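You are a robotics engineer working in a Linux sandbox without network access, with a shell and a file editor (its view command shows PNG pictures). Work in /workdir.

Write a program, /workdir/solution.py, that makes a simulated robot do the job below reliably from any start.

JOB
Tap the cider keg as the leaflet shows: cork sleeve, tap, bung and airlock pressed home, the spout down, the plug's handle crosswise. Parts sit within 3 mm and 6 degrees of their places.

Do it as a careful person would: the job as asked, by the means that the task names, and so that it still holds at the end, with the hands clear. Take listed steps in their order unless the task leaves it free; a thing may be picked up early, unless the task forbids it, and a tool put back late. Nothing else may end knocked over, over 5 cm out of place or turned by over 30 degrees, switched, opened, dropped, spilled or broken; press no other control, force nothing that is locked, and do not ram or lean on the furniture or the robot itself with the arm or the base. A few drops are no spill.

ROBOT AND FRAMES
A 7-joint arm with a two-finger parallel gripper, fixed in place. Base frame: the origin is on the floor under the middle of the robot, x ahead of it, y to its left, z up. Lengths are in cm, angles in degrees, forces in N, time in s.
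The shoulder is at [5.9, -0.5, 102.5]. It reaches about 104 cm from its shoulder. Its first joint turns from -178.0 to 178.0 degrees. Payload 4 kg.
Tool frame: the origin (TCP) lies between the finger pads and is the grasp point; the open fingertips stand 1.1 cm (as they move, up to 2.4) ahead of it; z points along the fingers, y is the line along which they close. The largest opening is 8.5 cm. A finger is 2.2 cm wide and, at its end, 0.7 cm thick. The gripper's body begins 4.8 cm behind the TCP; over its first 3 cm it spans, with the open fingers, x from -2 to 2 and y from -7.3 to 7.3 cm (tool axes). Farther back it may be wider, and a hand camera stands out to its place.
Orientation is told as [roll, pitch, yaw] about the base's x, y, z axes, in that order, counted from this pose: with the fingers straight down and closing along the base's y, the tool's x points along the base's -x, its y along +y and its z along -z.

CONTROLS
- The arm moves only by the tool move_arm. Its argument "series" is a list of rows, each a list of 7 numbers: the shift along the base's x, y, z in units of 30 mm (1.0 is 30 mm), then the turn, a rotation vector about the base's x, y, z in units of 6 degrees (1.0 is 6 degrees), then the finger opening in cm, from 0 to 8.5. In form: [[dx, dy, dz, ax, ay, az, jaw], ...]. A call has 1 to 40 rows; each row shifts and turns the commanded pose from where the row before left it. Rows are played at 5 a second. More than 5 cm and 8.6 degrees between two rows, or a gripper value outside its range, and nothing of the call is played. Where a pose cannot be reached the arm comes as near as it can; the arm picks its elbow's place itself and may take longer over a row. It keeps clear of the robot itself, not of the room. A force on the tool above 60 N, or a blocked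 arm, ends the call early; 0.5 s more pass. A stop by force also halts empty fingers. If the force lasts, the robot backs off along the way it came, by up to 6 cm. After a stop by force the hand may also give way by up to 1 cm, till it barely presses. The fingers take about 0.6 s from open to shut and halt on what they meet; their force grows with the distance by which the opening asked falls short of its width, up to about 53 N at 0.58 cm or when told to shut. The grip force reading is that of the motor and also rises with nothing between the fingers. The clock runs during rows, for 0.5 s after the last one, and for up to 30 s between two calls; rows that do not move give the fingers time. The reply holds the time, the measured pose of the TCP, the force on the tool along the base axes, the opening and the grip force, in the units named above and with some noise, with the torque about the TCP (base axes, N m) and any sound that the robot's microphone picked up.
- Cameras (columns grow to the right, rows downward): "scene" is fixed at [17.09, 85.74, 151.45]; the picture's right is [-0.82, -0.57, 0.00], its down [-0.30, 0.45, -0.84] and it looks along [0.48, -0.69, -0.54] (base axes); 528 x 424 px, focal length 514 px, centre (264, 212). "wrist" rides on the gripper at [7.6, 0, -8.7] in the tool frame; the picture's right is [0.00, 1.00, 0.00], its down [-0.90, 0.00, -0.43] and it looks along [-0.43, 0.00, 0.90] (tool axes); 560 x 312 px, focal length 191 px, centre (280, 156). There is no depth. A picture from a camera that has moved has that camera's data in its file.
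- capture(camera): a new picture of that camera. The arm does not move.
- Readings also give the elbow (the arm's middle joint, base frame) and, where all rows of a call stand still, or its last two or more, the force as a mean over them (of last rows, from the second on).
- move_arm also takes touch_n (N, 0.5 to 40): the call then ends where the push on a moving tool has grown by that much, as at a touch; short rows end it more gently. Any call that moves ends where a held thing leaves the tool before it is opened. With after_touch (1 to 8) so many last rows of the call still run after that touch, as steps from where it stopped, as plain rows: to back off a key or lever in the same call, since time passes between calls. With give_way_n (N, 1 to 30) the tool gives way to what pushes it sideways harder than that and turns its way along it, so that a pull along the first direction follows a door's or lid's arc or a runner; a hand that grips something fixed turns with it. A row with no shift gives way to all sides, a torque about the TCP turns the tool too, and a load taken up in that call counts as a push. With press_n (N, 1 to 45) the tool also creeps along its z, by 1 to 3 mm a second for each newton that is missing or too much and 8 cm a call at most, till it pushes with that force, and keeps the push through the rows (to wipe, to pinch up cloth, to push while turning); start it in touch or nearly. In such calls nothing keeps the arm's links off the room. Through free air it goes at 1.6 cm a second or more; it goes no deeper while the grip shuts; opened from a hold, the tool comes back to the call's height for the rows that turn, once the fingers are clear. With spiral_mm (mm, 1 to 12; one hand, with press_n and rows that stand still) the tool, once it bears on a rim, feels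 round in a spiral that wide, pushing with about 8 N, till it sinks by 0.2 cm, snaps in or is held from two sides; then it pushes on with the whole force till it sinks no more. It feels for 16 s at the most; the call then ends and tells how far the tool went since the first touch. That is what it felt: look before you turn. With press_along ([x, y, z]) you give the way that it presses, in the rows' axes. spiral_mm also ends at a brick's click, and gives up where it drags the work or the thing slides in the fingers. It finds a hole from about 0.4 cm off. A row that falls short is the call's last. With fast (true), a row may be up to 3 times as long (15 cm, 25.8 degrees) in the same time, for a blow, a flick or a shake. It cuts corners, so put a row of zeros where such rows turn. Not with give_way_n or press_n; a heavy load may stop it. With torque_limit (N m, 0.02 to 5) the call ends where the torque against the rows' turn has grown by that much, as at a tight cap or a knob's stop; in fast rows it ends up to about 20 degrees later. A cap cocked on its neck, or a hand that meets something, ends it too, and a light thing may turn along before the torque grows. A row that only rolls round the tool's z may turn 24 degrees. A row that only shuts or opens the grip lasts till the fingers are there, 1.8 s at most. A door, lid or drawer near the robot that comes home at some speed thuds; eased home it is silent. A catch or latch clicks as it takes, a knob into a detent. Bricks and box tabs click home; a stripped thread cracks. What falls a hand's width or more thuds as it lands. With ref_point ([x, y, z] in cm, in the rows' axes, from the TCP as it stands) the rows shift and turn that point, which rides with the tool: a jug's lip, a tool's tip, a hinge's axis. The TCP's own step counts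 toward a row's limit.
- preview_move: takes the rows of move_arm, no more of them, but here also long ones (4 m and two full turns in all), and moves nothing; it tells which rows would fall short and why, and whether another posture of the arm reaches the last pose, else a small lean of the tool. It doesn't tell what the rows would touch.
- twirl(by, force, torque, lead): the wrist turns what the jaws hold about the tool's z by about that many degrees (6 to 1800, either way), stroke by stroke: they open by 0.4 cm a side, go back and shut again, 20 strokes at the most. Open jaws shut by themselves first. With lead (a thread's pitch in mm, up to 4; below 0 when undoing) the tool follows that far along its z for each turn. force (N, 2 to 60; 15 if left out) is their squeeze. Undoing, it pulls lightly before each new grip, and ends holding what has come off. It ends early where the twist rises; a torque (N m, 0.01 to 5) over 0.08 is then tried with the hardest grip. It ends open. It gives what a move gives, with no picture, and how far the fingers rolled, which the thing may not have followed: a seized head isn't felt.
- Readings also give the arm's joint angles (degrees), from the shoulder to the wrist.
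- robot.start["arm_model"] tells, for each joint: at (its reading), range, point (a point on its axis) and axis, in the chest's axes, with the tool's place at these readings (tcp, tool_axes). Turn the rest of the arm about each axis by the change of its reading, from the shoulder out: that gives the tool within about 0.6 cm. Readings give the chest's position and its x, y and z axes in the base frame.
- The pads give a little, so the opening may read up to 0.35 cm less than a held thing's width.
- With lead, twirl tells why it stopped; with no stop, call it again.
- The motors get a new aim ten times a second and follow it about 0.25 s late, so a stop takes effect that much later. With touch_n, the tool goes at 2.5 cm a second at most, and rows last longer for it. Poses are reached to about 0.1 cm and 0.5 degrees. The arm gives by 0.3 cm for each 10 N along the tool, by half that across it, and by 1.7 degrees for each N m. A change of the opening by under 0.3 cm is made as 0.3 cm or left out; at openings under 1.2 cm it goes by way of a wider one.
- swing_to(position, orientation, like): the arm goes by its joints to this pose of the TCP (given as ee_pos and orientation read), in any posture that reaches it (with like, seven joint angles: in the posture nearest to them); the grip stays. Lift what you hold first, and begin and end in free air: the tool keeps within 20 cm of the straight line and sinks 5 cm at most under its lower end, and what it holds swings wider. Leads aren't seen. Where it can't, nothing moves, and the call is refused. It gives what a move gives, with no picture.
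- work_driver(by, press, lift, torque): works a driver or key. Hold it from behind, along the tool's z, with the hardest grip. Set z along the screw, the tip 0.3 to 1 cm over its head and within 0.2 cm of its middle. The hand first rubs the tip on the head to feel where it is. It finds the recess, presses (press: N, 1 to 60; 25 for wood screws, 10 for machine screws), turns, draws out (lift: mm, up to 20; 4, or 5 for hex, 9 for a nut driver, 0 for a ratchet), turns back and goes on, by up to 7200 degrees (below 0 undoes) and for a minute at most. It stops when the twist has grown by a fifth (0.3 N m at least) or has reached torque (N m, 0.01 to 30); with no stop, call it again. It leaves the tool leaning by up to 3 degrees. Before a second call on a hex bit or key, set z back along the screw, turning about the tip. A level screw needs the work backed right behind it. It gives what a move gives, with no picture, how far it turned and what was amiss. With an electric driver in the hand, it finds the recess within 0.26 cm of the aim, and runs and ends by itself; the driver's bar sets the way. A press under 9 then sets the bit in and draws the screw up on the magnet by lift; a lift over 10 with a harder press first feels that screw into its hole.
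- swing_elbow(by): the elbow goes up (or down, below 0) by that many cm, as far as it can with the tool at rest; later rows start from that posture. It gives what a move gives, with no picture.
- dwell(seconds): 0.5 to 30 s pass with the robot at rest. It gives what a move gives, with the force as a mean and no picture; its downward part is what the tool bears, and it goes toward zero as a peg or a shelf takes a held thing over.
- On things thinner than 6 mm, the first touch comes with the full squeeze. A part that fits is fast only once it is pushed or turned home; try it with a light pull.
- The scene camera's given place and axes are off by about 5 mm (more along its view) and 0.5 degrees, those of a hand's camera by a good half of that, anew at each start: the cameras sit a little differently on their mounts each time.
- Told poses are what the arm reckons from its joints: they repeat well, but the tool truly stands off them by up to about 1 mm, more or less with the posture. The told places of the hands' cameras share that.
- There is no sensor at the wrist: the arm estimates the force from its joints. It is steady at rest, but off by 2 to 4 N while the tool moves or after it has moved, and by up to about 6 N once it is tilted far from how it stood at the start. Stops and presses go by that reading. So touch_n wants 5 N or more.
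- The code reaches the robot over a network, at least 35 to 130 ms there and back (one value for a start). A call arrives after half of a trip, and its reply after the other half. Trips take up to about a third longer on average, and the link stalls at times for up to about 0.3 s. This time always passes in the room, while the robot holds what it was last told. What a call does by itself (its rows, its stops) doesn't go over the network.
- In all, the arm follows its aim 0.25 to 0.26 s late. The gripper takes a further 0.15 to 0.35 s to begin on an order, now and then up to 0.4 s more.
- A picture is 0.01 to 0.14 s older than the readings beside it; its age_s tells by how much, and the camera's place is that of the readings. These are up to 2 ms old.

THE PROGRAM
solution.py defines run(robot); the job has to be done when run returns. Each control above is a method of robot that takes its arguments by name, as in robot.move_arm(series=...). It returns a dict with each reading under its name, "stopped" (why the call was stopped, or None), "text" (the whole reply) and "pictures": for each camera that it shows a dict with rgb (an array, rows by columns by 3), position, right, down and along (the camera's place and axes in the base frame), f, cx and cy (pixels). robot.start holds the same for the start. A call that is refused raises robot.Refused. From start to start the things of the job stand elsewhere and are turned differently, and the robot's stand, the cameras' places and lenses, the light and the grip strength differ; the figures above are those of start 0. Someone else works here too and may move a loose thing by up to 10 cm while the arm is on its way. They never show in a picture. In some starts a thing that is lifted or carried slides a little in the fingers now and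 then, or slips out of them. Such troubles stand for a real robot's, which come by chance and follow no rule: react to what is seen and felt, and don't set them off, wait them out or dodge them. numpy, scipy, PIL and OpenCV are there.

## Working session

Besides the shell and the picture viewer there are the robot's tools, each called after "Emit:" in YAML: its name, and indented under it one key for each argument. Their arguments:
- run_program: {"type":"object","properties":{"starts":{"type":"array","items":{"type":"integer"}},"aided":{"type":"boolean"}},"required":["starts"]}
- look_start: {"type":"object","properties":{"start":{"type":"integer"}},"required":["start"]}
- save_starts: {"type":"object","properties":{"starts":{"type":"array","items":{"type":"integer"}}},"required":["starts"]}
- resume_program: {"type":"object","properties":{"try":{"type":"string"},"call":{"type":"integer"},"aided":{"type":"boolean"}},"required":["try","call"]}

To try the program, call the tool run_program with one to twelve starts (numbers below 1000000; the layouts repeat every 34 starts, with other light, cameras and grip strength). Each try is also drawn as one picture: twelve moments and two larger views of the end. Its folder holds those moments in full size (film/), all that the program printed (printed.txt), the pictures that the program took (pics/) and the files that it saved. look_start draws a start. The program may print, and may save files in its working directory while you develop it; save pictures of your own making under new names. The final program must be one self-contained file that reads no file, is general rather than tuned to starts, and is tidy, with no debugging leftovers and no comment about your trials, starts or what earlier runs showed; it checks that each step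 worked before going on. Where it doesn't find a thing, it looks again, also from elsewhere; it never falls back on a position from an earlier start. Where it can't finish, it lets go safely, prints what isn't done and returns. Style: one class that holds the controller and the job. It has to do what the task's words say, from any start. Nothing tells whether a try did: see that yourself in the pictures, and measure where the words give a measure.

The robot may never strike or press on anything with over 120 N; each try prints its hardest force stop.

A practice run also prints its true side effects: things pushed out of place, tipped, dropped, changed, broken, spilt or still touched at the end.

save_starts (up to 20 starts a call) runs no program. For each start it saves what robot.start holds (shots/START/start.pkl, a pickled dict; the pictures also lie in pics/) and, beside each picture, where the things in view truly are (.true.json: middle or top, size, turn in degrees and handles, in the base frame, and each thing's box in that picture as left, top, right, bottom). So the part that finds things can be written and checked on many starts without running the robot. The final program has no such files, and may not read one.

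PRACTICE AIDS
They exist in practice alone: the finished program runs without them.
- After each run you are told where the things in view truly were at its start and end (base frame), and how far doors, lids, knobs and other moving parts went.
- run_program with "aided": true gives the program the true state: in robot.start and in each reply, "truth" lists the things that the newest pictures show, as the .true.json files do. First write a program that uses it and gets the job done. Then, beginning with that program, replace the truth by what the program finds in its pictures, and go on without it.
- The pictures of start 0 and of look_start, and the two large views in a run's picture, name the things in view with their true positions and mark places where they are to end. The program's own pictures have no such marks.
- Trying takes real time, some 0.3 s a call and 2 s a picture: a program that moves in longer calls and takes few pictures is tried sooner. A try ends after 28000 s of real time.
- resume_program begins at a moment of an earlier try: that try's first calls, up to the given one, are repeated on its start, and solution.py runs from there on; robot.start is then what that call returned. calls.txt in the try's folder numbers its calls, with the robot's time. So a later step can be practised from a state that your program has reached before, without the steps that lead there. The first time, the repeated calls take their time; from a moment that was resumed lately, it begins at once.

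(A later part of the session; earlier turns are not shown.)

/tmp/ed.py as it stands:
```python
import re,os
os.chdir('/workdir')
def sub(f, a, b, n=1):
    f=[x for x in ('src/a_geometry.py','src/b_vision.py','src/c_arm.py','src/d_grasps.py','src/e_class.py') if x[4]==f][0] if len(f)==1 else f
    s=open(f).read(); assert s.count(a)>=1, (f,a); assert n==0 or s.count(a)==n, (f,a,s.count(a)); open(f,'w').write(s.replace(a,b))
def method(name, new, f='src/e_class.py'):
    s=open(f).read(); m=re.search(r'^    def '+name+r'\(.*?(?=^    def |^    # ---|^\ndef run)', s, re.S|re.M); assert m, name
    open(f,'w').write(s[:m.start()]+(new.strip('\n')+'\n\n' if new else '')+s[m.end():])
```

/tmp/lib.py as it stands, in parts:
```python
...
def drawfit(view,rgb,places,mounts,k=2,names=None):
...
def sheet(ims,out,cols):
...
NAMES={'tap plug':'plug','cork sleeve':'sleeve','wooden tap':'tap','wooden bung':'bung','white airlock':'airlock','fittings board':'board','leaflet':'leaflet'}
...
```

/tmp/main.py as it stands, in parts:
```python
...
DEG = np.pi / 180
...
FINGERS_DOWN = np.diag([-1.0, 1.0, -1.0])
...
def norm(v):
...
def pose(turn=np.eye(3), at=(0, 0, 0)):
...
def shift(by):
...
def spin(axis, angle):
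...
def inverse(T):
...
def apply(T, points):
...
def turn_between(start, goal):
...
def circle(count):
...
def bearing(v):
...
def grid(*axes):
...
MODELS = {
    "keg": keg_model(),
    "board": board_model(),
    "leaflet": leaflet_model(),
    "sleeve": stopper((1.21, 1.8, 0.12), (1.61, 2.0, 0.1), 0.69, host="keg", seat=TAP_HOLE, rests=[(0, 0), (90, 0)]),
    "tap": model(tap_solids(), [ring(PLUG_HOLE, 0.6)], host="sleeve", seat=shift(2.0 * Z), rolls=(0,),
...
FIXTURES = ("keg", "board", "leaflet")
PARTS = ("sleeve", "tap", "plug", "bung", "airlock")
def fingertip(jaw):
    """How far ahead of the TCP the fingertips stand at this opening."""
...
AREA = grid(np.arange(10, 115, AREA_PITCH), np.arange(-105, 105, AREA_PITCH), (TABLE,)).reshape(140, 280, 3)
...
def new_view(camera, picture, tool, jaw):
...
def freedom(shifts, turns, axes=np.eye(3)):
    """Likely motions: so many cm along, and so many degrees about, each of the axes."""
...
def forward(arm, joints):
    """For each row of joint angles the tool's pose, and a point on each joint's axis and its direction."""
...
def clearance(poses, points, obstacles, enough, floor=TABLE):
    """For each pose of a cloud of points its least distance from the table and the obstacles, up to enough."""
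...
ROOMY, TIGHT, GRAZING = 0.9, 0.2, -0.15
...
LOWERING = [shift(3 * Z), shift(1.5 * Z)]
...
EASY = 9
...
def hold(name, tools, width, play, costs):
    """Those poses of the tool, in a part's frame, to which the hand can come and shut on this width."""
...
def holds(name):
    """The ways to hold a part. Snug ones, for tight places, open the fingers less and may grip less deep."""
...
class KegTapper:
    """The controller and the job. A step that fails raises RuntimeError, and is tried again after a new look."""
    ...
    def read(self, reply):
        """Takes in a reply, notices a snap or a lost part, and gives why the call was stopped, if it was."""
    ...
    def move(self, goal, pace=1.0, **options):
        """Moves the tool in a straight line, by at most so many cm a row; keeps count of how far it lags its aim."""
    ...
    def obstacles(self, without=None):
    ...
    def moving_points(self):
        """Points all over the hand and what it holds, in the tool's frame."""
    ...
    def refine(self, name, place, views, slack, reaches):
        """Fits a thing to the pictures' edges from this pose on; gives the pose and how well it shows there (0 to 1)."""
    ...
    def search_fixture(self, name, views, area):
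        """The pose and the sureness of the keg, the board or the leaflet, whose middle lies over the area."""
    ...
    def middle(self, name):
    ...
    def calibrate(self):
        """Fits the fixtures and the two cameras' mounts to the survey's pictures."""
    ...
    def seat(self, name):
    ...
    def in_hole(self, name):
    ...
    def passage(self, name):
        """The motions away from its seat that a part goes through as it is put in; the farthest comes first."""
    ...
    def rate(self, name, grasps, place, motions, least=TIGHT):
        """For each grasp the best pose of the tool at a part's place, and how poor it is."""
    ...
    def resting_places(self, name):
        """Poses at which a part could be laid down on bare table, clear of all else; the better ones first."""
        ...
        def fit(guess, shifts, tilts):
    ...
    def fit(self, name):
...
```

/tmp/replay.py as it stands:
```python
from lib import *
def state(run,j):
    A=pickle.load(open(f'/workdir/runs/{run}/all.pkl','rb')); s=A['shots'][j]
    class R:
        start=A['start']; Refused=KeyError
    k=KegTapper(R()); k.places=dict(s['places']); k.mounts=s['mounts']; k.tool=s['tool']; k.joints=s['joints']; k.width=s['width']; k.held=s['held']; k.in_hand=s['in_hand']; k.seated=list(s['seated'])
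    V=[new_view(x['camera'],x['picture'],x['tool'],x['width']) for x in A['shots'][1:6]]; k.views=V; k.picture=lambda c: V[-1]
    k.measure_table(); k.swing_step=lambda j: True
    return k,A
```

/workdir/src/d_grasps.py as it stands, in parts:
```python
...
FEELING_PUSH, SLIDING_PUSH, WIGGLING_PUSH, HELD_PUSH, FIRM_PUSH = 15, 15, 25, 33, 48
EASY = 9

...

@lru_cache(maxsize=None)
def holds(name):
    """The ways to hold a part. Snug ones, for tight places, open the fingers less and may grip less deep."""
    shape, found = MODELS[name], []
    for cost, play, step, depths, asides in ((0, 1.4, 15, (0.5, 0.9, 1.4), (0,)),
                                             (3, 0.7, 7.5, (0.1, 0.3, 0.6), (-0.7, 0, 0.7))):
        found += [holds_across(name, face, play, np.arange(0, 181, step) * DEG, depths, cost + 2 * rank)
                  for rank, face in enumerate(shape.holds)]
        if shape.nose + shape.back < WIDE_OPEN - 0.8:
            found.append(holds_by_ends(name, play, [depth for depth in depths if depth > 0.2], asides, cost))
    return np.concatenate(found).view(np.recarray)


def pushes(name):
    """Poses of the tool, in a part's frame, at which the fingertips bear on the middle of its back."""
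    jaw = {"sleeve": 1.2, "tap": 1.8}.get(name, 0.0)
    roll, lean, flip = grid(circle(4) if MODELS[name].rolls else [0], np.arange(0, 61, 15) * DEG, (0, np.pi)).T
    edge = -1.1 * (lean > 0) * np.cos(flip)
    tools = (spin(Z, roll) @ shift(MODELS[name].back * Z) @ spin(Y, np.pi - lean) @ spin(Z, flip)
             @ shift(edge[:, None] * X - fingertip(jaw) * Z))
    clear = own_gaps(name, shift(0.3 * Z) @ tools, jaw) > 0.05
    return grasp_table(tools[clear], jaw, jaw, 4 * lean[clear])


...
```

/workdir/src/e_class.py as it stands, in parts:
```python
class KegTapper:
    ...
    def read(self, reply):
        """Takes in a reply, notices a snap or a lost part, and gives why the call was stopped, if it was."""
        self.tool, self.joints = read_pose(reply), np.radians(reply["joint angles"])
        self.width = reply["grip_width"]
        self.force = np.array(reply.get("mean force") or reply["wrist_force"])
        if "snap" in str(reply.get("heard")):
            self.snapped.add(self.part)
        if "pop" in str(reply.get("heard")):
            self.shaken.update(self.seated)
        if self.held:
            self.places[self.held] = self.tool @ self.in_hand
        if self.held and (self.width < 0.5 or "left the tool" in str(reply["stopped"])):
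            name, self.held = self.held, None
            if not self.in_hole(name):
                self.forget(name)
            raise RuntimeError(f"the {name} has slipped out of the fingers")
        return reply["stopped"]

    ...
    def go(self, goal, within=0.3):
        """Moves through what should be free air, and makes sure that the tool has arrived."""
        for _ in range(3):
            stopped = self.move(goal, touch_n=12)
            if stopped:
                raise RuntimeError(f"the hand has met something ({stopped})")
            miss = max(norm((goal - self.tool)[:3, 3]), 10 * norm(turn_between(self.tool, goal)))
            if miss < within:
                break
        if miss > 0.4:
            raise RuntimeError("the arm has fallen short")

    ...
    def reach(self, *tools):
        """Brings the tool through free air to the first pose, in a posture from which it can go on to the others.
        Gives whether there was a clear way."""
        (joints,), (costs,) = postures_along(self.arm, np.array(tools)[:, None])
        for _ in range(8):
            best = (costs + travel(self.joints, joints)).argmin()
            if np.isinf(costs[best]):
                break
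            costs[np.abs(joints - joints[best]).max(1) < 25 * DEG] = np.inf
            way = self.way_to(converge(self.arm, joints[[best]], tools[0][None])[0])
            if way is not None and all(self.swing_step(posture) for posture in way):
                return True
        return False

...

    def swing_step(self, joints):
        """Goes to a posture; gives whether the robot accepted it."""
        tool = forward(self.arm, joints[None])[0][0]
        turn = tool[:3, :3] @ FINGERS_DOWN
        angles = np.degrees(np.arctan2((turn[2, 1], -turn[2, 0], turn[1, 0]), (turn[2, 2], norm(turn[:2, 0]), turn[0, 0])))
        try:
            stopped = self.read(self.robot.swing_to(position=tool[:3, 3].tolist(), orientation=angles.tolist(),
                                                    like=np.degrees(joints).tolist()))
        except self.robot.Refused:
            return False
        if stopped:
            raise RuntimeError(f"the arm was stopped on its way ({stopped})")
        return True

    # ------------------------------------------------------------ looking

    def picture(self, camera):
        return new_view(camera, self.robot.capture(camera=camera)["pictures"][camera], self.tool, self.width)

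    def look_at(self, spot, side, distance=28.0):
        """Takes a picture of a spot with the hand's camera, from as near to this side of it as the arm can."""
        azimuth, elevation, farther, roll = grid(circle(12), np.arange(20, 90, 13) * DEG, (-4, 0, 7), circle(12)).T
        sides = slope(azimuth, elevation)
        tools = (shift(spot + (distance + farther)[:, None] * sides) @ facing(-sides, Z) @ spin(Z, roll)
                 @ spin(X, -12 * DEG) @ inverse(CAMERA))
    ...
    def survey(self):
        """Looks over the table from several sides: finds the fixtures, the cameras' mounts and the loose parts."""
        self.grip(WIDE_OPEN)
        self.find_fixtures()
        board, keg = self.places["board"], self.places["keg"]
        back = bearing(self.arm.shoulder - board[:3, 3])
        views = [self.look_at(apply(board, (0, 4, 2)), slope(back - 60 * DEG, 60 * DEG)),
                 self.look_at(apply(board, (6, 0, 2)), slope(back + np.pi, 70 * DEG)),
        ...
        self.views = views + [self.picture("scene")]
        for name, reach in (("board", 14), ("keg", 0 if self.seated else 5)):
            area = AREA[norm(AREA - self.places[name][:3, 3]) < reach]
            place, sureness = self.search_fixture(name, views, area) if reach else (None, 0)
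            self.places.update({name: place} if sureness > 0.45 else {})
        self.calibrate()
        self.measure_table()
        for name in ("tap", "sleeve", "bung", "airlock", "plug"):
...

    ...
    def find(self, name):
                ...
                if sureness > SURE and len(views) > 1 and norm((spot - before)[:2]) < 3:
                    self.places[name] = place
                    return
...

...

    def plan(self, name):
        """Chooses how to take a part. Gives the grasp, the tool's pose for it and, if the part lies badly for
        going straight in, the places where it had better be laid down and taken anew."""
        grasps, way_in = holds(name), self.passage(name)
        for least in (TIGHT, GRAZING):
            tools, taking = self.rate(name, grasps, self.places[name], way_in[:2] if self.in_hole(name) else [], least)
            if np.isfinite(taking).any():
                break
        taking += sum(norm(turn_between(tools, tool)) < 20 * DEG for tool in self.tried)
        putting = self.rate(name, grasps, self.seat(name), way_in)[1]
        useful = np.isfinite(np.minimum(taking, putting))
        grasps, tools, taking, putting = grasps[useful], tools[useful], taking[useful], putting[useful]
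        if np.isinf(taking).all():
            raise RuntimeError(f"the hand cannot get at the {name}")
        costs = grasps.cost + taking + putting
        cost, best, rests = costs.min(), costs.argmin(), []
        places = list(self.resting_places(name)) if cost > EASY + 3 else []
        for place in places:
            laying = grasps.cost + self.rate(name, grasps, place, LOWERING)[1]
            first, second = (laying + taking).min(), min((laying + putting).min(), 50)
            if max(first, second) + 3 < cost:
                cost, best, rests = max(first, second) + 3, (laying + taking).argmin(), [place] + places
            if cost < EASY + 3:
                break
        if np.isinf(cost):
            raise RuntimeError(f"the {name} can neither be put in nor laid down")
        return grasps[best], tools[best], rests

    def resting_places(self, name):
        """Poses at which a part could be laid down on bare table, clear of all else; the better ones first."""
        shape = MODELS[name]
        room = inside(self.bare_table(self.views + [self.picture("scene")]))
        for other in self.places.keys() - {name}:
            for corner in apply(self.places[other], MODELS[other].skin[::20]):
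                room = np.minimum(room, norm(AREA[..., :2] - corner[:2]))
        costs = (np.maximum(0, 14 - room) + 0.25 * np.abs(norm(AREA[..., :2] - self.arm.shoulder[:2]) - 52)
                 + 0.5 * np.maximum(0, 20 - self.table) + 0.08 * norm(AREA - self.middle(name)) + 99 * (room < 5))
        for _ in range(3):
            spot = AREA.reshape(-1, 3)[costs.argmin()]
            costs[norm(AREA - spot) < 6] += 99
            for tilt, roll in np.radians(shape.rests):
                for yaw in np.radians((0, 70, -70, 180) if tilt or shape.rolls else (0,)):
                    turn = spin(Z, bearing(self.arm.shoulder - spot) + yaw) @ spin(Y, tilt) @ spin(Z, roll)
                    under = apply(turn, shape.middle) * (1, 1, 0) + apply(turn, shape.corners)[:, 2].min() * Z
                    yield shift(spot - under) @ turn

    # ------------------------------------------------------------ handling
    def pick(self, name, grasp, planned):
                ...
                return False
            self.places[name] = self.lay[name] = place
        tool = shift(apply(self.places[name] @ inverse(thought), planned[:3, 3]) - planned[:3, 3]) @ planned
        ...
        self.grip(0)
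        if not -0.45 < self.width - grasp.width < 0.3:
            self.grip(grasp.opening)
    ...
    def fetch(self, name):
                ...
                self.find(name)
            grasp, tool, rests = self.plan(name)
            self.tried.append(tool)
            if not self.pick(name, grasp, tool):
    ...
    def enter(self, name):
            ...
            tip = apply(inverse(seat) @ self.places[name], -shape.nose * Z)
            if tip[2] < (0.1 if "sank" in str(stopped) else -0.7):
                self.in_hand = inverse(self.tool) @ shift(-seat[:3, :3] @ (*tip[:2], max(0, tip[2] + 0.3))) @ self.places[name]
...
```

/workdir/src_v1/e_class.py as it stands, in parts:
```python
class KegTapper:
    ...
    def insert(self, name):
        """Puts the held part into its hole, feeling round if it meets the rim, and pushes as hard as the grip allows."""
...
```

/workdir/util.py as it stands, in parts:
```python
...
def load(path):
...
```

View /tmp/o.png

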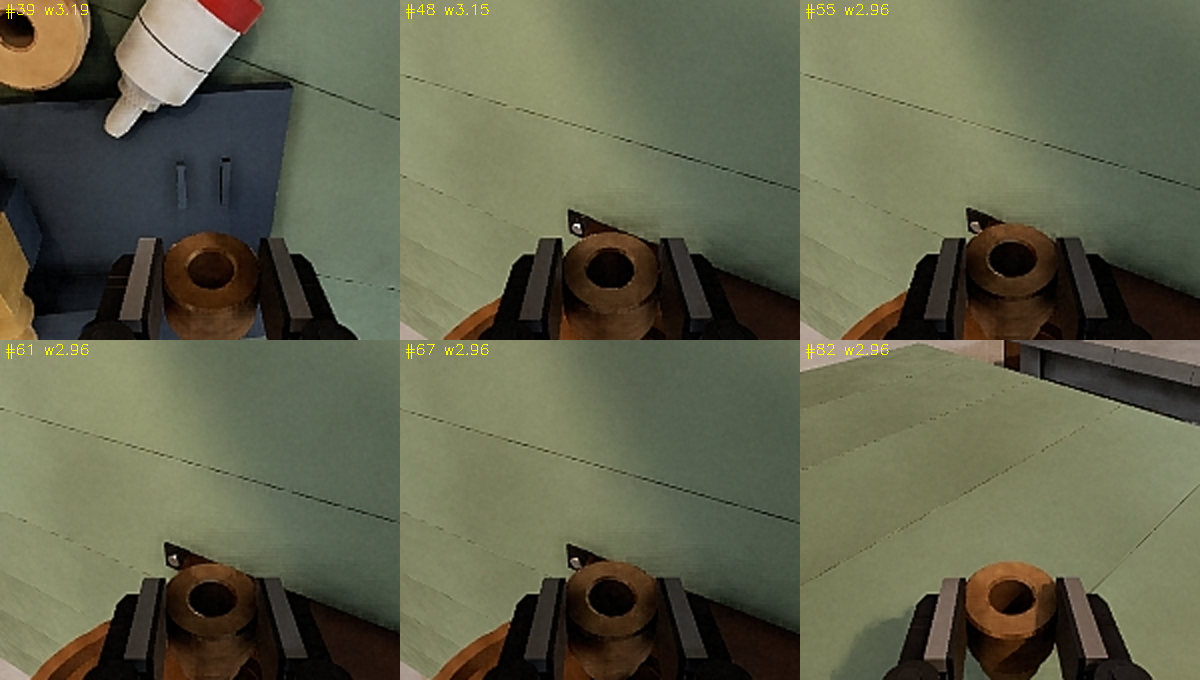

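```bash
cd /tmp; cat t_survey.py; sed -n 1,22p /workdir/runs/034_start72/log.txt | cut -c1-150; python - <<'EOF'
from lib import *
A=pickle.load(open('/workdir/runs/034_start72/all.pkl','rb')); S=A['shots']; s=S[7]; ims=[]
pl={n:s['places'][n] for n in FIXTURES if n in s['places']}; print(s['mounts'])
for x in S[1:6]:
    v=new_view(x['camera'],x['picture'],x['tool'],x['width']); ims.append(cv2.resize(drawfit(v,x['picture']['rgb'],pl,s['mounts']),(840,468)))
sheet(ims,'/tmp/o.png',2)
EOF
```

```text
from lib import *
from multiprocessing import Pool
def one(f):
    A=pickle.load(open(f,'rb')); S=A['shots']
    if f.endswith('rec.pkl'):
        if len(S)<6: return f"{f} no data",None,None
        first,W,last=S[0],S[2:6],S[0]
    else: first,W,last=S[0],S[1:5],S[5]
    tr={NAMES[t['name']]:t for s in [first,*W] for t in s['truth'] or []}
    nv=lambda s:new_view(s['camera'],s['picture'],s['tool'],s['width'])
    k=KegTapper(Record(start=A['start'])); q=[nv(s) for s in W]; p=[nv(first),nv(last)]
    k.look_at=lambda *a:q.pop(0); k.picture=lambda c:p.pop(0); k.grip=lambda j:None
    Q={}; sp=k.search_part
    def spy(n,*a):
        r=sp(n,*a); Q[n]=r[1]; return r
    k.search_part=spy; t0=time.time()
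    try: k.survey()
    except Exception as e: return f"{f} FAIL {e!r}",None,None
    out=[]; E={}
    for n in ('board',)+PARTS:
        if n not in k.places: out.append(f"{n} MISSING q{Q[n]:.2f}"); continue
        if n not in tr: continue
        e=k.middle(n)-tr[n]['centre']; tilt=np.degrees(np.arccos(np.clip(k.places[n][2,2],-1,1))); E[n]=np.r_[e,Q.get(n,1),tilt-tr[n].get('tilt',0)]
        if norm(e)>.4 or abs(E[n][4])>8 or E[n][3]<.62: out.append(f"{n} {e} t{tilt:.0f}/{tr[n].get('tilt')} q{E[n][3]:.2f}")
    return (f.split('/')[-2]+' '+' | '.join(out) if out else ''),E,(k.places,k.mounts)
if __name__=='__main__':
    F=[sorted(glob.glob(f'/workdir/runs/*_start{n}/rec.pkl'))[-1] for n in range(34,68)]+sorted(glob.glob('/workdir/runs/02[67]_*/all.pkl'))
    if sys.argv[1:]: F=sorted(glob.glob(f'/workdir/runs/{sys.argv[1]}/all.pkl'))
    with Pool(2) as p: R=p.map(one,F,1)
    for r in R: r[0] and print(r[0])
    for n in ('board',)+PARTS:
        a=np.array([r[1][n] for r in R if r[1] and n in r[1]]); print('%-8s'%n,len(a),'mean',a.mean(0),'sd',a.std(0),'minq %.2f'%a[:,3].min())
#0 [ 19.37  32.24 116.86] w8.51 f [0. 0. 0.]   PICS
> survey @0 t0
  #1 picture scene no 0
  > search_fixture keg @1 t0
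  < search_fixture (<[59.93 15.99 74.  ] z[0. 0. 1.] y[-0.01  1.    0.  ]>, 0.74) cpu 0.4
  > search_fixture board @1 t0
  < search_fixture (<[57.53 45.38 74.  ] z[0. 0. 1.] y[-0.39  0.92  0.  ]>, 0.70) cpu 0.3
  > search_fixture leaflet @1 t0
  < search_fixture (<[79.16 53.25 74.  ] z[0. 0. 1.] y[0.17 0.99 0.  ]>, 0.57) cpu 0.6
  #7 picture wrist no 1
  #12 picture wrist no 2
  #17 picture wrist no 3
  #25 picture wrist no 4
  #26 picture scene no 5
  > search_fixture board @26 t40
  < search_fixture (<[57.61 46.91 74.  ] z[0. 0. 1.] y[-0.39  0.92  0.  ]>, 0.50) cpu 0.9
  > search_fixture keg @26 t40
  < search_fixture (<[59.52 17.67 74.  ] z[0. 0. 1.] y[-0.02  1.    0.  ]>, 0.43) cpu 0.4
  > search_part tap @26 t40
  < search_part (<[60.15 43.79 78.61] z[-0.92 -0.38 -0.  ] y[-0.  0.  1.]>, 0.77) cpu 6.5
  > search_part sleeve @26 t40
  < search_part (<[52.9  51.64 76.43] z[-0.92 -0.38  0.01] y[ 0.38 -0.92 -0.1 ]>, 0.79) cpu 2.9
{'scene': array([[ 1.  , -0.01, -0.  , -0.17],
       [ 0.01,  1.  ,  0.01, -0.01],
       [ 0.  , -0.01,  1.  , -1.59],
       [ 0.  ,  0.  ,  0.  ,  1.  ]]), 'wrist': array([[ 1.  , -0.  , -0.  , -0.2 ],
       [ 0.  ,  1.  ,  0.  , -0.11],
       [ 0.  , -0.  ,  1.  ,  0.8 ],
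       [ 0.  ,  0.  ,  0.  ,  1.  ]])}
```

View /tmp/o.png

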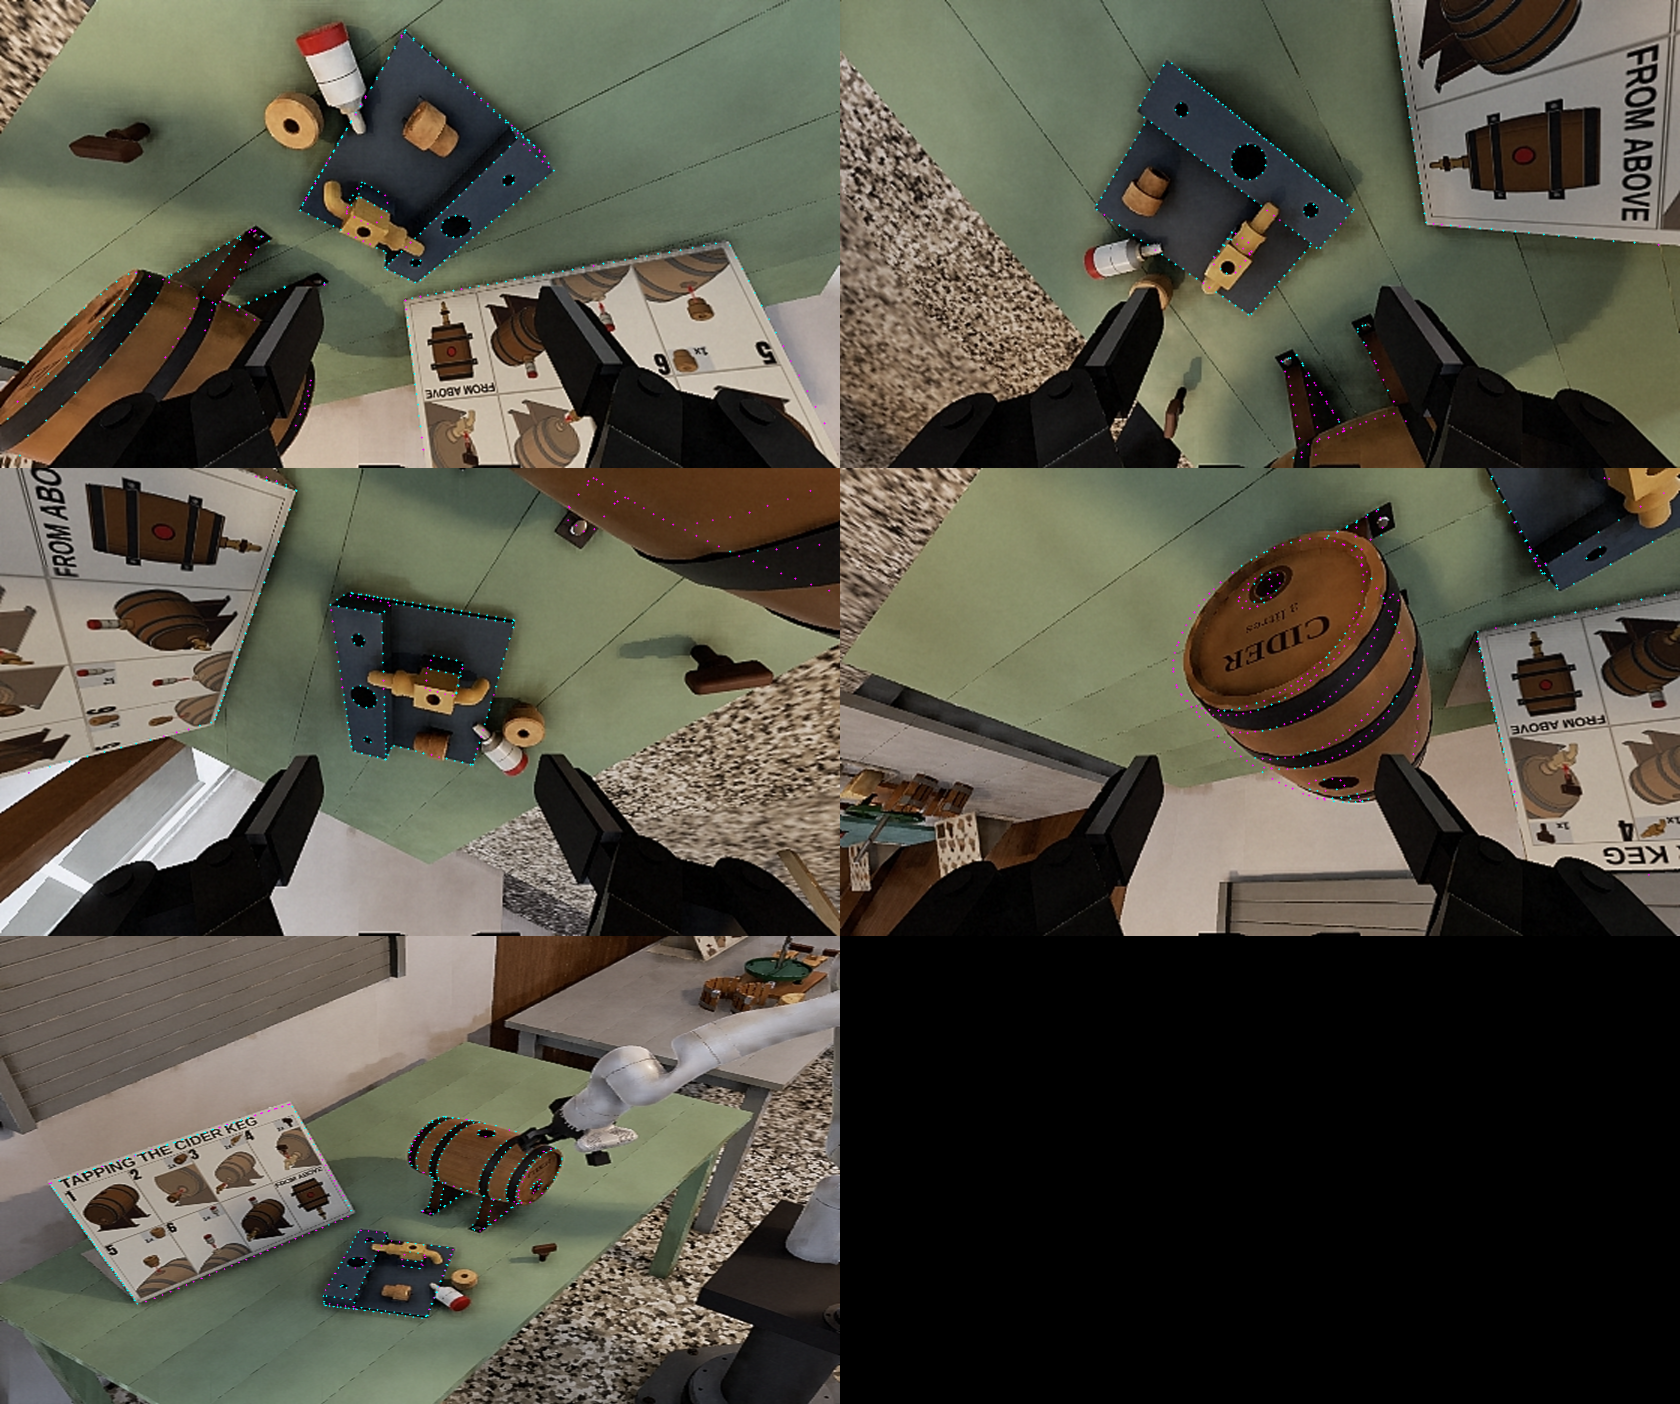

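```bash
cd /tmp; cat > e4.py <<'EOF'
from ed import *
sub('e','''        for name, reach in (("board", 14), ("keg", 0 if self.seated else 5)):
            area = AREA[norm(AREA - self.places[name][:3, 3]) < reach]
            place, sureness = self.search_fixture(name, views, area) if reach else (None, 0)
            self.places.update({name: place} if sureness > 0.45 else {})
        self.calibrate()
''','''        for _ in range(2):
            for name, reach in [("board", 14)] + [("keg", 5)] * (not self.seated):
                fits = [self.search_fixture(name, views, AREA[norm(AREA - self.places[name][:3, 3]) < reach]),
                        self.refine(name, self.places[name], views, freedom((1, 1, 0), (0, 0, 3)), (3, 2))]
                self.places[name] = max(fits, key=lambda fit: fit[1])[0]
            self.calibrate()
''')
sub('e','''if tip[2] < (0.1 if "sank" in str(stopped) else -0.7):''','''if tip[2] < (0.1 if "sank" in str(stopped) else -0.42):''')
method('swing_step','''
    def swing_step(self, joints):
        """Goes to a posture, or to its pose in a straight line if the robot refuses that; gives whether it got there."""
        tool = forward(self.arm, joints[None])[0][0]
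        turn = tool[:3, :3] @ FINGERS_DOWN
        angles = np.arctan2((turn[2, 1], -turn[2, 0], turn[1, 0]), (turn[2, 2], norm(turn[:2, 0]), turn[0, 0]))
        try:
            stopped = self.read(self.robot.swing_to(position=tool[:3, 3].tolist(), like=np.degrees(joints).tolist(),
                                                    orientation=np.degrees(angles).tolist()))
        except self.robot.Refused:
            if np.abs(joints - self.joints).max() > 55 * DEG or not self.line_is_clear(tool):
                return False
            stopped = self.move(tool, touch_n=12)
        if stopped:
            raise RuntimeError(f"the arm was stopped on its way ({stopped})")
        return norm((tool - self.tool)[:3, 3]) < 1 and norm(turn_between(tool, self.tool)) < 5 * DEG

    def line_is_clear(self, goal):
        shares = np.linspace(0, 1, 9)
        turn = turn_between(self.tool, goal)
        tools = pose((spin(turn, shares) @ self.tool)[:, :3, :3], np.linspace(self.tool[:3, 3], goal[:3, 3], 9))
        gaps = clearance(tools, self.moving_points(), self.obstacles(without=self.held), 1.5)
        return gaps.min() > 0.6 * gaps[[0, -1]].min() - 0.1
''')
EOF
python e4.py; sed -i "s/    out=\[\]; E={}/    out=[]; E={}; sup=fit_edges(k.views[:-1],{n:k.places[n] for n in ('keg','board')},k.mounts,{n:freedom(0,0) for n in ('keg','board')},(2,))[2]; out.append('%s k%.2f b%.2f'%(flat(k.places['keg'])[[0,1,3]],sup['keg'],sup['board']))/" t_survey.py; time OMP_NUM_THREADS=1 python t_survey.py '03[34]_*'
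```

```text
033_start50 [54.4  27.84 -0.  ] k0.85 b0.82
033_start51 [54.33 13.08  0.25] k0.77 b0.72 | airlock [-0.19  0.04 -0.02] t88/88 q0.62
033_start53 [49.58 13.08  0.12] k0.85 b0.80
033_start57 [49.15  8.02  0.23] k0.84 b0.67
033_start62 [ 51.2  -18.63 -45.06] k0.82 b0.78
033_start63 [71.66  5.18 45.04] k0.80 b0.78
034_start50 [54.42 27.85  0.01] k0.83 b0.81
034_start57 [49.3   8.07  0.04] k0.88 b0.78
034_start69 [49.45 12.91 -0.01] k0.83 b0.80
034_start71 [54.45  7.93  0.  ] k0.86 b0.76
034_start72 [59.36 17.92  0.02] k0.86 b0.82
034_start74 [64.64 26.4  45.05] k0.82 b0.81
034_start75 [49.53 12.98  0.08] k0.81 b0.73
034_start77 [59.54  7.95  0.06] k0.84 b0.70
034_start78 [71.65  5.19 45.19] k0.85 b0.75
034_start79 [49.46 13.15  0.05] k0.84 b0.74
034_start80 [49.32 22.97  0.09] k0.81 b0.78
034_start92 [64.15 -7.07 -0.19] k0.86 b0.77
board    18 mean [-0.03 -0.05 -0.01  1.    0.  ] sd [0.1  0.07 0.   0.   0.  ] minq 1.00
sleeve   18 mean [-0.03 -0.04  0.04  0.79 -0.53] sd [0.09 0.1  0.02 0.03 0.45] minq 0.73
tap      18 mean [-0.08 -0.04  0.04  0.77  0.15] sd [0.11 0.09 0.02 0.03 0.19] minq 0.69
plug     18 mean [-0.03 -0.02  0.    0.75  0.55] sd [0.11 0.1  0.03 0.04 0.44] minq 0.63
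bung     18 mean [-0.02 -0.02 -0.03  0.77  0.95] sd [0.1  0.1  0.07 0.04 0.49] minq 0.67
airlock  18 mean [-0.02 -0.01 -0.01  0.76  0.15] sd [0.09 0.08 0.02 0.05 0.33] minq 0.62
real	4m5.299s
user	7m58.136s
sys	0m6.996s
```

```bash
cd /tmp; cat > e5.py <<'EOF'
from ed import *
sub('d','''def pushes(name):''','''@lru_cache(maxsize=None)
def pinches(name):
    """Rough grasps, askew and anywhere on a part, which only serve to get it out of a tight spot."""
    shape = MODELS[name]
    roll, skew, lean, flip, along, depth = grid(circle(6) if shape.rolls else [0], np.arange(-60, 91, 30) * DEG, circle(18),
                                                (0, np.pi), (-0.4, 0, 0.4), (0.1, 0.6)).T
    tips = (shift(shape.middle + shape.radius * along[:, None] * Z) @ spin(Z, roll) @ spin(X, skew) @ spin(Y, lean)
            @ spin(Z, flip) @ shift(depth[:, None] * Z))
    x, y, z = np.moveaxis(apply(inverse(tips), shape.skin), -1, 0)
    low, high = (side * np.where((np.abs(x) < 1.3) & (z < 0.1), side * y, -9).max(1) for side in (-1, 1))
    widths = np.ceil(2 * (high - low)) / 2
    tools = tips @ shift((low + high)[:, None] / 2 * Y)
    found = [hold(name, tools[widths == width] @ shift(-fingertip(width) * Z), width, 0.5,
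                  PINCH + (2 * np.abs(np.sin(2 * skew)) + 3 * np.abs(along) - 4 * depth + 3)[widths == width])
             for width in np.arange(1, 6.1, 0.5) if (widths == width).any()]
    return np.concatenate(found).view(np.recarray)


def pushes(name):''')
sub('d','EASY = 9','EASY, PINCH = 9, 15')
EOF
python e5.py; cat > t_tight.py <<'EOF'
from lib import *
from replay import state
from multiprocessing import Pool
def one(a):
    run,name=a; k,A=state(run,7); k.held=None; k.width=8.5; rng=np.random.default_rng(1); out=[]
    for n in PARTS[:PARTS.index(name)]: k.places[n]=k.seat(n); k.seated.append(n)
    shape=MODELS[name]
    while len(out)<14:
        tilt,roll=np.radians(shape.rests[-1 if name in('sleeve','bung') else 0]); turn=spin(Z,rng.uniform(0,6.3))@spin(Y,tilt)@spin(Z,roll)
        off=rng.uniform((-17,-14,0),(15,14,0)); spot=apply(k.places['keg'],off)
        under=apply(turn,shape.middle)*(1,1,0)+apply(turn,shape.corners)[:,2].min()*Z; k.places[name]=P=shift(spot-under)@turn
        if clearance(P[None],shape.skin,k.obstacles(without=name),1,floor=0)[0]<0.05: continue
        t0=time.time(); r=[]
        for g,least in ((holds(name),TIGHT),(holds(name),GRAZING),(pinches(name),TIGHT),(pinches(name),GRAZING)):
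            r.append(np.isfinite(k.rate(name,g,P,[],least)[1]).sum())
            if r[0]>3: break
        out.append((name,off[:2].round(0),r,time.time()-t0))
    return out
if __name__=='__main__':
    for n in PARTS: t0=time.time(); print(n,len(holds(n)),len(pinches(n)),time.time()-t0)
    with Pool(2) as p: R=sum(p.map(one,[(r,n) for r in ('034_start80','034_start78') for n in ('sleeve','plug','bung','airlock')],1),[])
    for n in PARTS:
        r=[x for x in R if x[0]==n]; print(n,len(r),'easy',sum(len(x[2])==1 for x in r),' '.join('(%d,%d)%s'%(*x[1],'/'.join(map(str,x[2]))) for x in r if len(x[2])>1),'t%.0f'%max([x[3] for x in r]+[0]))
EOF
time OMP_NUM_THREADS=1 timeout 570 python t_tight.py
```

```text
sleeve 766 1238 1.4322264194488525
tap 6777 2318 11.408238172531128
plug 2338 6694 6.654784440994263
bung 760 1266 1.1756837368011475
airlock 839 670 1.2924597263336182
sleeve 28 easy 12 (-8,0)0/0/2/14 (0,-1)0/0/0/0 (10,3)0/0/0/2 (-1,0)0/0/0/0 (9,5)0/0/0/2 (-8,-8)0/22/11/88 (12,9)0/14/76/120 (13,-10)0/0/0/0 (8,-6)0/0/0/0 (14,0)0/0/12/21 (0,-1)0/0/0/0 (10,3)0/0/2/8 (-1,0)0/0/0/0 (9,5)0/2/0/21 (9,-9)0/0/0/0 (14,-10)0/0/0/0 t12
tap 0 easy 0  t0
plug 28 easy 8 (14,0)0/0/0/14 (0,-1)0/0/0/0 (10,3)0/0/0/0 (-1,0)0/0/0/0 (9,5)0/0/0/0 (9,-9)0/0/20/60 (12,9)0/0/12/56 (-9,8)0/6/10/84 (13,-10)0/0/0/0 (8,-6)0/0/0/0 (14,0)0/0/0/12 (0,-1)0/0/0/0 (10,3)0/0/0/0 (-1,0)0/0/0/0 (9,5)0/0/0/2 (9,-9)0/0/0/0 (-17,4)0/28/36/228 (-8,-8)0/0/2/16 (14,-10)0/0/0/0 (12,9)0/10/24/126 t4
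bung 28 easy 15 (0,-1)0/0/0/0 (10,3)0/0/0/1 (-1,0)0/0/0/0 (9,5)0/0/0/0 (13,-10)0/0/0/0 (8,-6)0/0/0/0 (14,0)0/0/10/24 (0,-1)0/0/0/0 (10,3)0/0/6/20 (-1,0)0/0/0/0 (9,5)0/0/0/51 (9,-9)0/0/0/2 (14,-10)0/0/0/0 t13
airlock 28 easy 14 (-8,0)0/0/0/0 (0,-1)0/0/0/0 (10,3)0/0/0/0 (-1,0)0/0/0/0 (9,5)1/5/0/2 (12,9)3/11/15/26 (13,-10)0/0/0/0 (8,-6)0/0/0/0 (14,0)1/2/4/6 (0,-1)0/0/0/0 (10,3)0/0/0/4 (-1,0)0/0/0/0 (9,-9)0/0/0/2 (14,-10)0/0/0/0 t8
real	5m35.978s
user	9m55.337s
sys	0m13.112s
```

```bash
cd /tmp; cat > e6.py <<'EOF'
from ed import *
method('plan','''
    def plan(self, name):
        """Chooses how to take a part. Gives the grasp, the tool's pose for it and, if the part lies badly for
        going straight in, the places where it had better be laid down and taken anew."""
        plans = []
        for rough, least in ((False, TIGHT), (True, TIGHT), (True, GRAZING)):
            grasps = np.concatenate([holds(name)] + ([pinches(name)] if rough else [])).view(np.recarray)
            plans.append(self.best_plan(name, grasps, least))
            if plans[-1][0] < 2 * PINCH:
                break
        cost, *choice = min(plans, key=lambda plan: plan[0])
        if np.isinf(cost):
            raise RuntimeError(f"the hand cannot get at the {name}")
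        return choice

    def best_plan(self, name, grasps, least):
        way_in = self.passage(name)
        tools, taking = self.rate(name, grasps, self.places[name], way_in[:2] if self.in_hole(name) else [], least)
        taking += sum(norm(turn_between(tools, tool)) < 20 * DEG for tool in self.tried)
        putting, proper = np.full(len(grasps), np.inf), grasps.cost < PINCH
        putting[proper] = self.rate(name, grasps[proper], self.seat(name), way_in)[1]
        if np.isinf(taking).all():
            return np.inf,
        useful = np.isfinite(np.minimum(taking, putting))
        grasps, tools, taking, putting = grasps[useful], tools[useful], taking[useful], putting[useful]
        costs = grasps.cost + taking + putting
        cost, best, rests = costs.min(), costs.argmin(), []
        places = list(self.resting_places(name)) if cost > EASY + 3 else []
        for place in places:
            laying = grasps.cost + self.rate(name, grasps, place, LOWERING)[1]
            first, second = (laying + taking).min(), min((laying + putting).min(), 24)
            if max(first, second) + 0.1 * min(first, second) + 2 < cost:
                cost, best = max(first, second) + 0.1 * min(first, second) + 2, (laying + taking).argmin()
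                rests = [place] + places
            if cost < EASY + 3:
                break
        return cost, grasps[best], tools[best], rests
''')
sub('e','''            for tilt, roll in np.radians(shape.rests):
                for yaw in np.radians((0, 70, -70, 180) if tilt or shape.rolls else (0,)):
                    turn = spin(Z, bearing(self.arm.shoulder - spot) + yaw) @ spin(Y, tilt) @ spin(Z, roll)
                    under = apply(turn, shape.middle) * (1, 1, 0) + apply(turn, shape.corners)[:, 2].min() * Z
                    yield shift(spot - under) @ turn
''','''            for turn in spin(Z, bearing(self.arm.shoulder - spot)) @ turns:
                under = apply(turn, shape.middle) * (1, 1, 0) + apply(turn, shape.corners)[:, 2].min() * Z
                yield shift(spot - under) @ turn
''')
sub('e','''        for _ in range(3):
            spot = AREA.reshape''','''        turns = [spin(Z, yaw) @ spin(Y, tilt) @ spin(Z, roll) for tilt, roll in np.radians(shape.rests)
                 for yaw in np.radians((0, 70, -70, 180) if tilt or shape.rolls else (0,))]
        turns += list(spin(Z, circle(5)) @ pose(self.lay[name][:3, :3]))
        for _ in range(3):
            spot = AREA.reshape''')
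sub('e','''            grasp, tool, rests = self.plan(name)
''','''            if not self.in_hole(name):
                self.lay[name] = self.places[name]
            grasp, tool, rests = self.plan(name)
''')
sub('e','self.places[name] = self.lay[name] = place','self.places[name] = place')
sub('e','''        if not -0.45 < self.width - grasp.width < 0.3:''','''        if self.width < 0.5 or grasp.cost < PINCH and not -0.45 < self.width - grasp.width < 0.3:''')
EOF
python e6.py; cat > t_real.py <<'EOF'
from lib import *
from replay import state
import re
for run,name,at in eval(sys.argv[1]):
    A=pickle.load(open(f'/workdir/runs/{run}/all.pkl','rb')); j=[i for i,s in enumerate(A['shots']) if s['call']>=at and name in s['places'] and not s['held']][0]
    k,A=state(run,j); k.lay[name]=k.places[name]; t0=time.time(); print(run,name,j,apply(inverse(k.places['keg']),k.middle(name)),k.places[name][:3,2]@k.places['keg'][:3,:3],end=' ')
    bp=k.best_plan
    def spy(*a): r=bp(*a); print('%.1f'%r[0],end=' '); return r
    k.best_plan=spy
    try: g,t,r=k.plan(name); print('w%.1f c%.1f'%(g.width,g.cost),t[:3,2],len(r),r and r[0][:3,2],'%.0fs'%(time.time()-t0))
    except RuntimeError as e: print(e)
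EOF
OMP_NUM_THREADS=1 python t_real.py "[('034_start80','bung',644),('034_start80','sleeve',60),('034_start78','plug',468),('034_start78','plug',135),('033_start63','airlock',236)]"; python -c "
import sys; sys.path.insert(0,'/tmp')
from lib import *
print([ (n,holds(n).cost.max()) for n in PARTS])"
```

```text
034_start80 bung 127 [-0.62  5.35  1.82] [ 0.31 -0.95 -0.02] inf inf 27.3 w4.5 c18.5 [ 0.01 -0.68 -0.73] 31 [-0.14  0.99 -0.02] 33s
034_start80 sleeve 13 [-9.42 -3.19  1.48] [0.87 0.49 0.04] inf 26.1 w5.0 c19.3 [ 0.73 -0.49 -0.48] 31 [-0.14  0.99  0.  ] 24s
034_start78 plug 74 [-9.71  5.06  1.04] [ 0.86 -0.48 -0.17] inf 28.3 w1.5 c18.8 [ 0.48 -0.34 -0.81] 52 [-0.81  0.56 -0.17] 33s
034_start78 plug 24 [-7.96 12.81  1.07] [ 0.87 -0.46 -0.18] 16.6 w5.1 c7.4 [-0.   -0.52 -0.85] 52 [ 0.64  0.75 -0.17] 20s
033_start63 airlock 27 [ 7.1  10.72  1.62] [0.77 0.64 0.03] inf 23.5 w4.5 c18.5 [ 0.25 -0.43 -0.87] 28 [ 0.57 -0.82  0.  ] 52s
[('sleeve', np.float64(7.4)), ('tap', np.float64(10.15)), ('plug', np.float64(10.15)), ('bung', np.float64(7.4)), ('airlock', np.float64(7.4))]
```

```bash
cd /tmp; cat > t_pf.py <<'EOF'
from lib import *
import re
for f in sorted(glob.glob('/workdir/runs/'+sys.argv[1]+'/all.pkl')):
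    A=pickle.load(open(f,'rb')); S=A['shots']; L=[l.strip() for l in open(f.replace('all.pkl','log.txt'))]
    k=KegTapper(Record(start=A['start'])); lo=[]
    for i,l in enumerate(L):
        if l.startswith('> pick'): n=l.split()[2]; first=None
        m=re.match(r'#(\d+) picture wrist no (\d+)',l)
        if m and 'first' in dir() and first is None: first=int(m.group(2)); at=i
        if l.startswith('< pick') and not S[first]['held']:
            s=S[first]; k.places=dict(s['places']); k.mounts=s['mounts']; th=k.places[n]; t=[x for x in s['truth'] or [] if NAMES[x['name']]==n]
            p,q=k.refine(n,th,[new_view('wrist',s['picture'],s['tool'],s['width'])],freedom((0.25,0.25,0),(1,1,4),th[:3,:3].T),(7,5,3,2,1.5,1.5))
            if 'False' in l or q<.62: print(f.split('/')[-2],first,n,l[7:12],'q%.2f'%q,'moved %.2f'%norm(apply(p,MODELS[n].middle)-k.middle(n)),'err',t and (k.middle(n)-t[0]['centre'],t[0].get('tilt')),'tilt %.0f'%np.degrees(np.arccos(np.clip(th[2,2],-1,1))),L[i-3][-45:] if i-at>2 else '')
EOF
python t_pf.py '034_*'
```

```text
034_start72 20 sleeve True  q0.59 moved 0.36 err (array([ 0.28, -0.81, -0.45]), 0) tilt 0 56.85 -11.1   83.73] w3.12 f [-0.1 -1.  -1. ]
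034_start75 63 plug False q0.09 moved 0.16 err (array([-1.57,  1.9 ,  1.45]), 101) tilt 125 
034_start80 32 sleeve False q0.53 moved 0.23 err (array([-0.07,  0.24,  0.12]), 90) tilt 83 
034_start80 64 plug True  q0.61 moved 0.10 err (array([-0.12, -0.04, -0.08]), 101) tilt 101  [38.63 34.45 81.9 ] w4.00 f [ 0.8  0.  -1.2]
034_start80 68 plug False q0.45 moved 0.10 err (array([ 0.46, -0.08,  0.25]), 100) tilt 100 
034_start80 77 plug False q0.22 moved 0.15 err (array([-0.64,  0.28,  0.63]), 0) tilt 0 
034_start80 99 plug False q0.00 moved 0.15 err (array([ 0.28, -1.67,  0.76]), 100) tilt 90 
034_start92 39 bung False q0.76 moved 0.68 err (array([-0.33, -0.53, -0.26]), 0) tilt 4 
```

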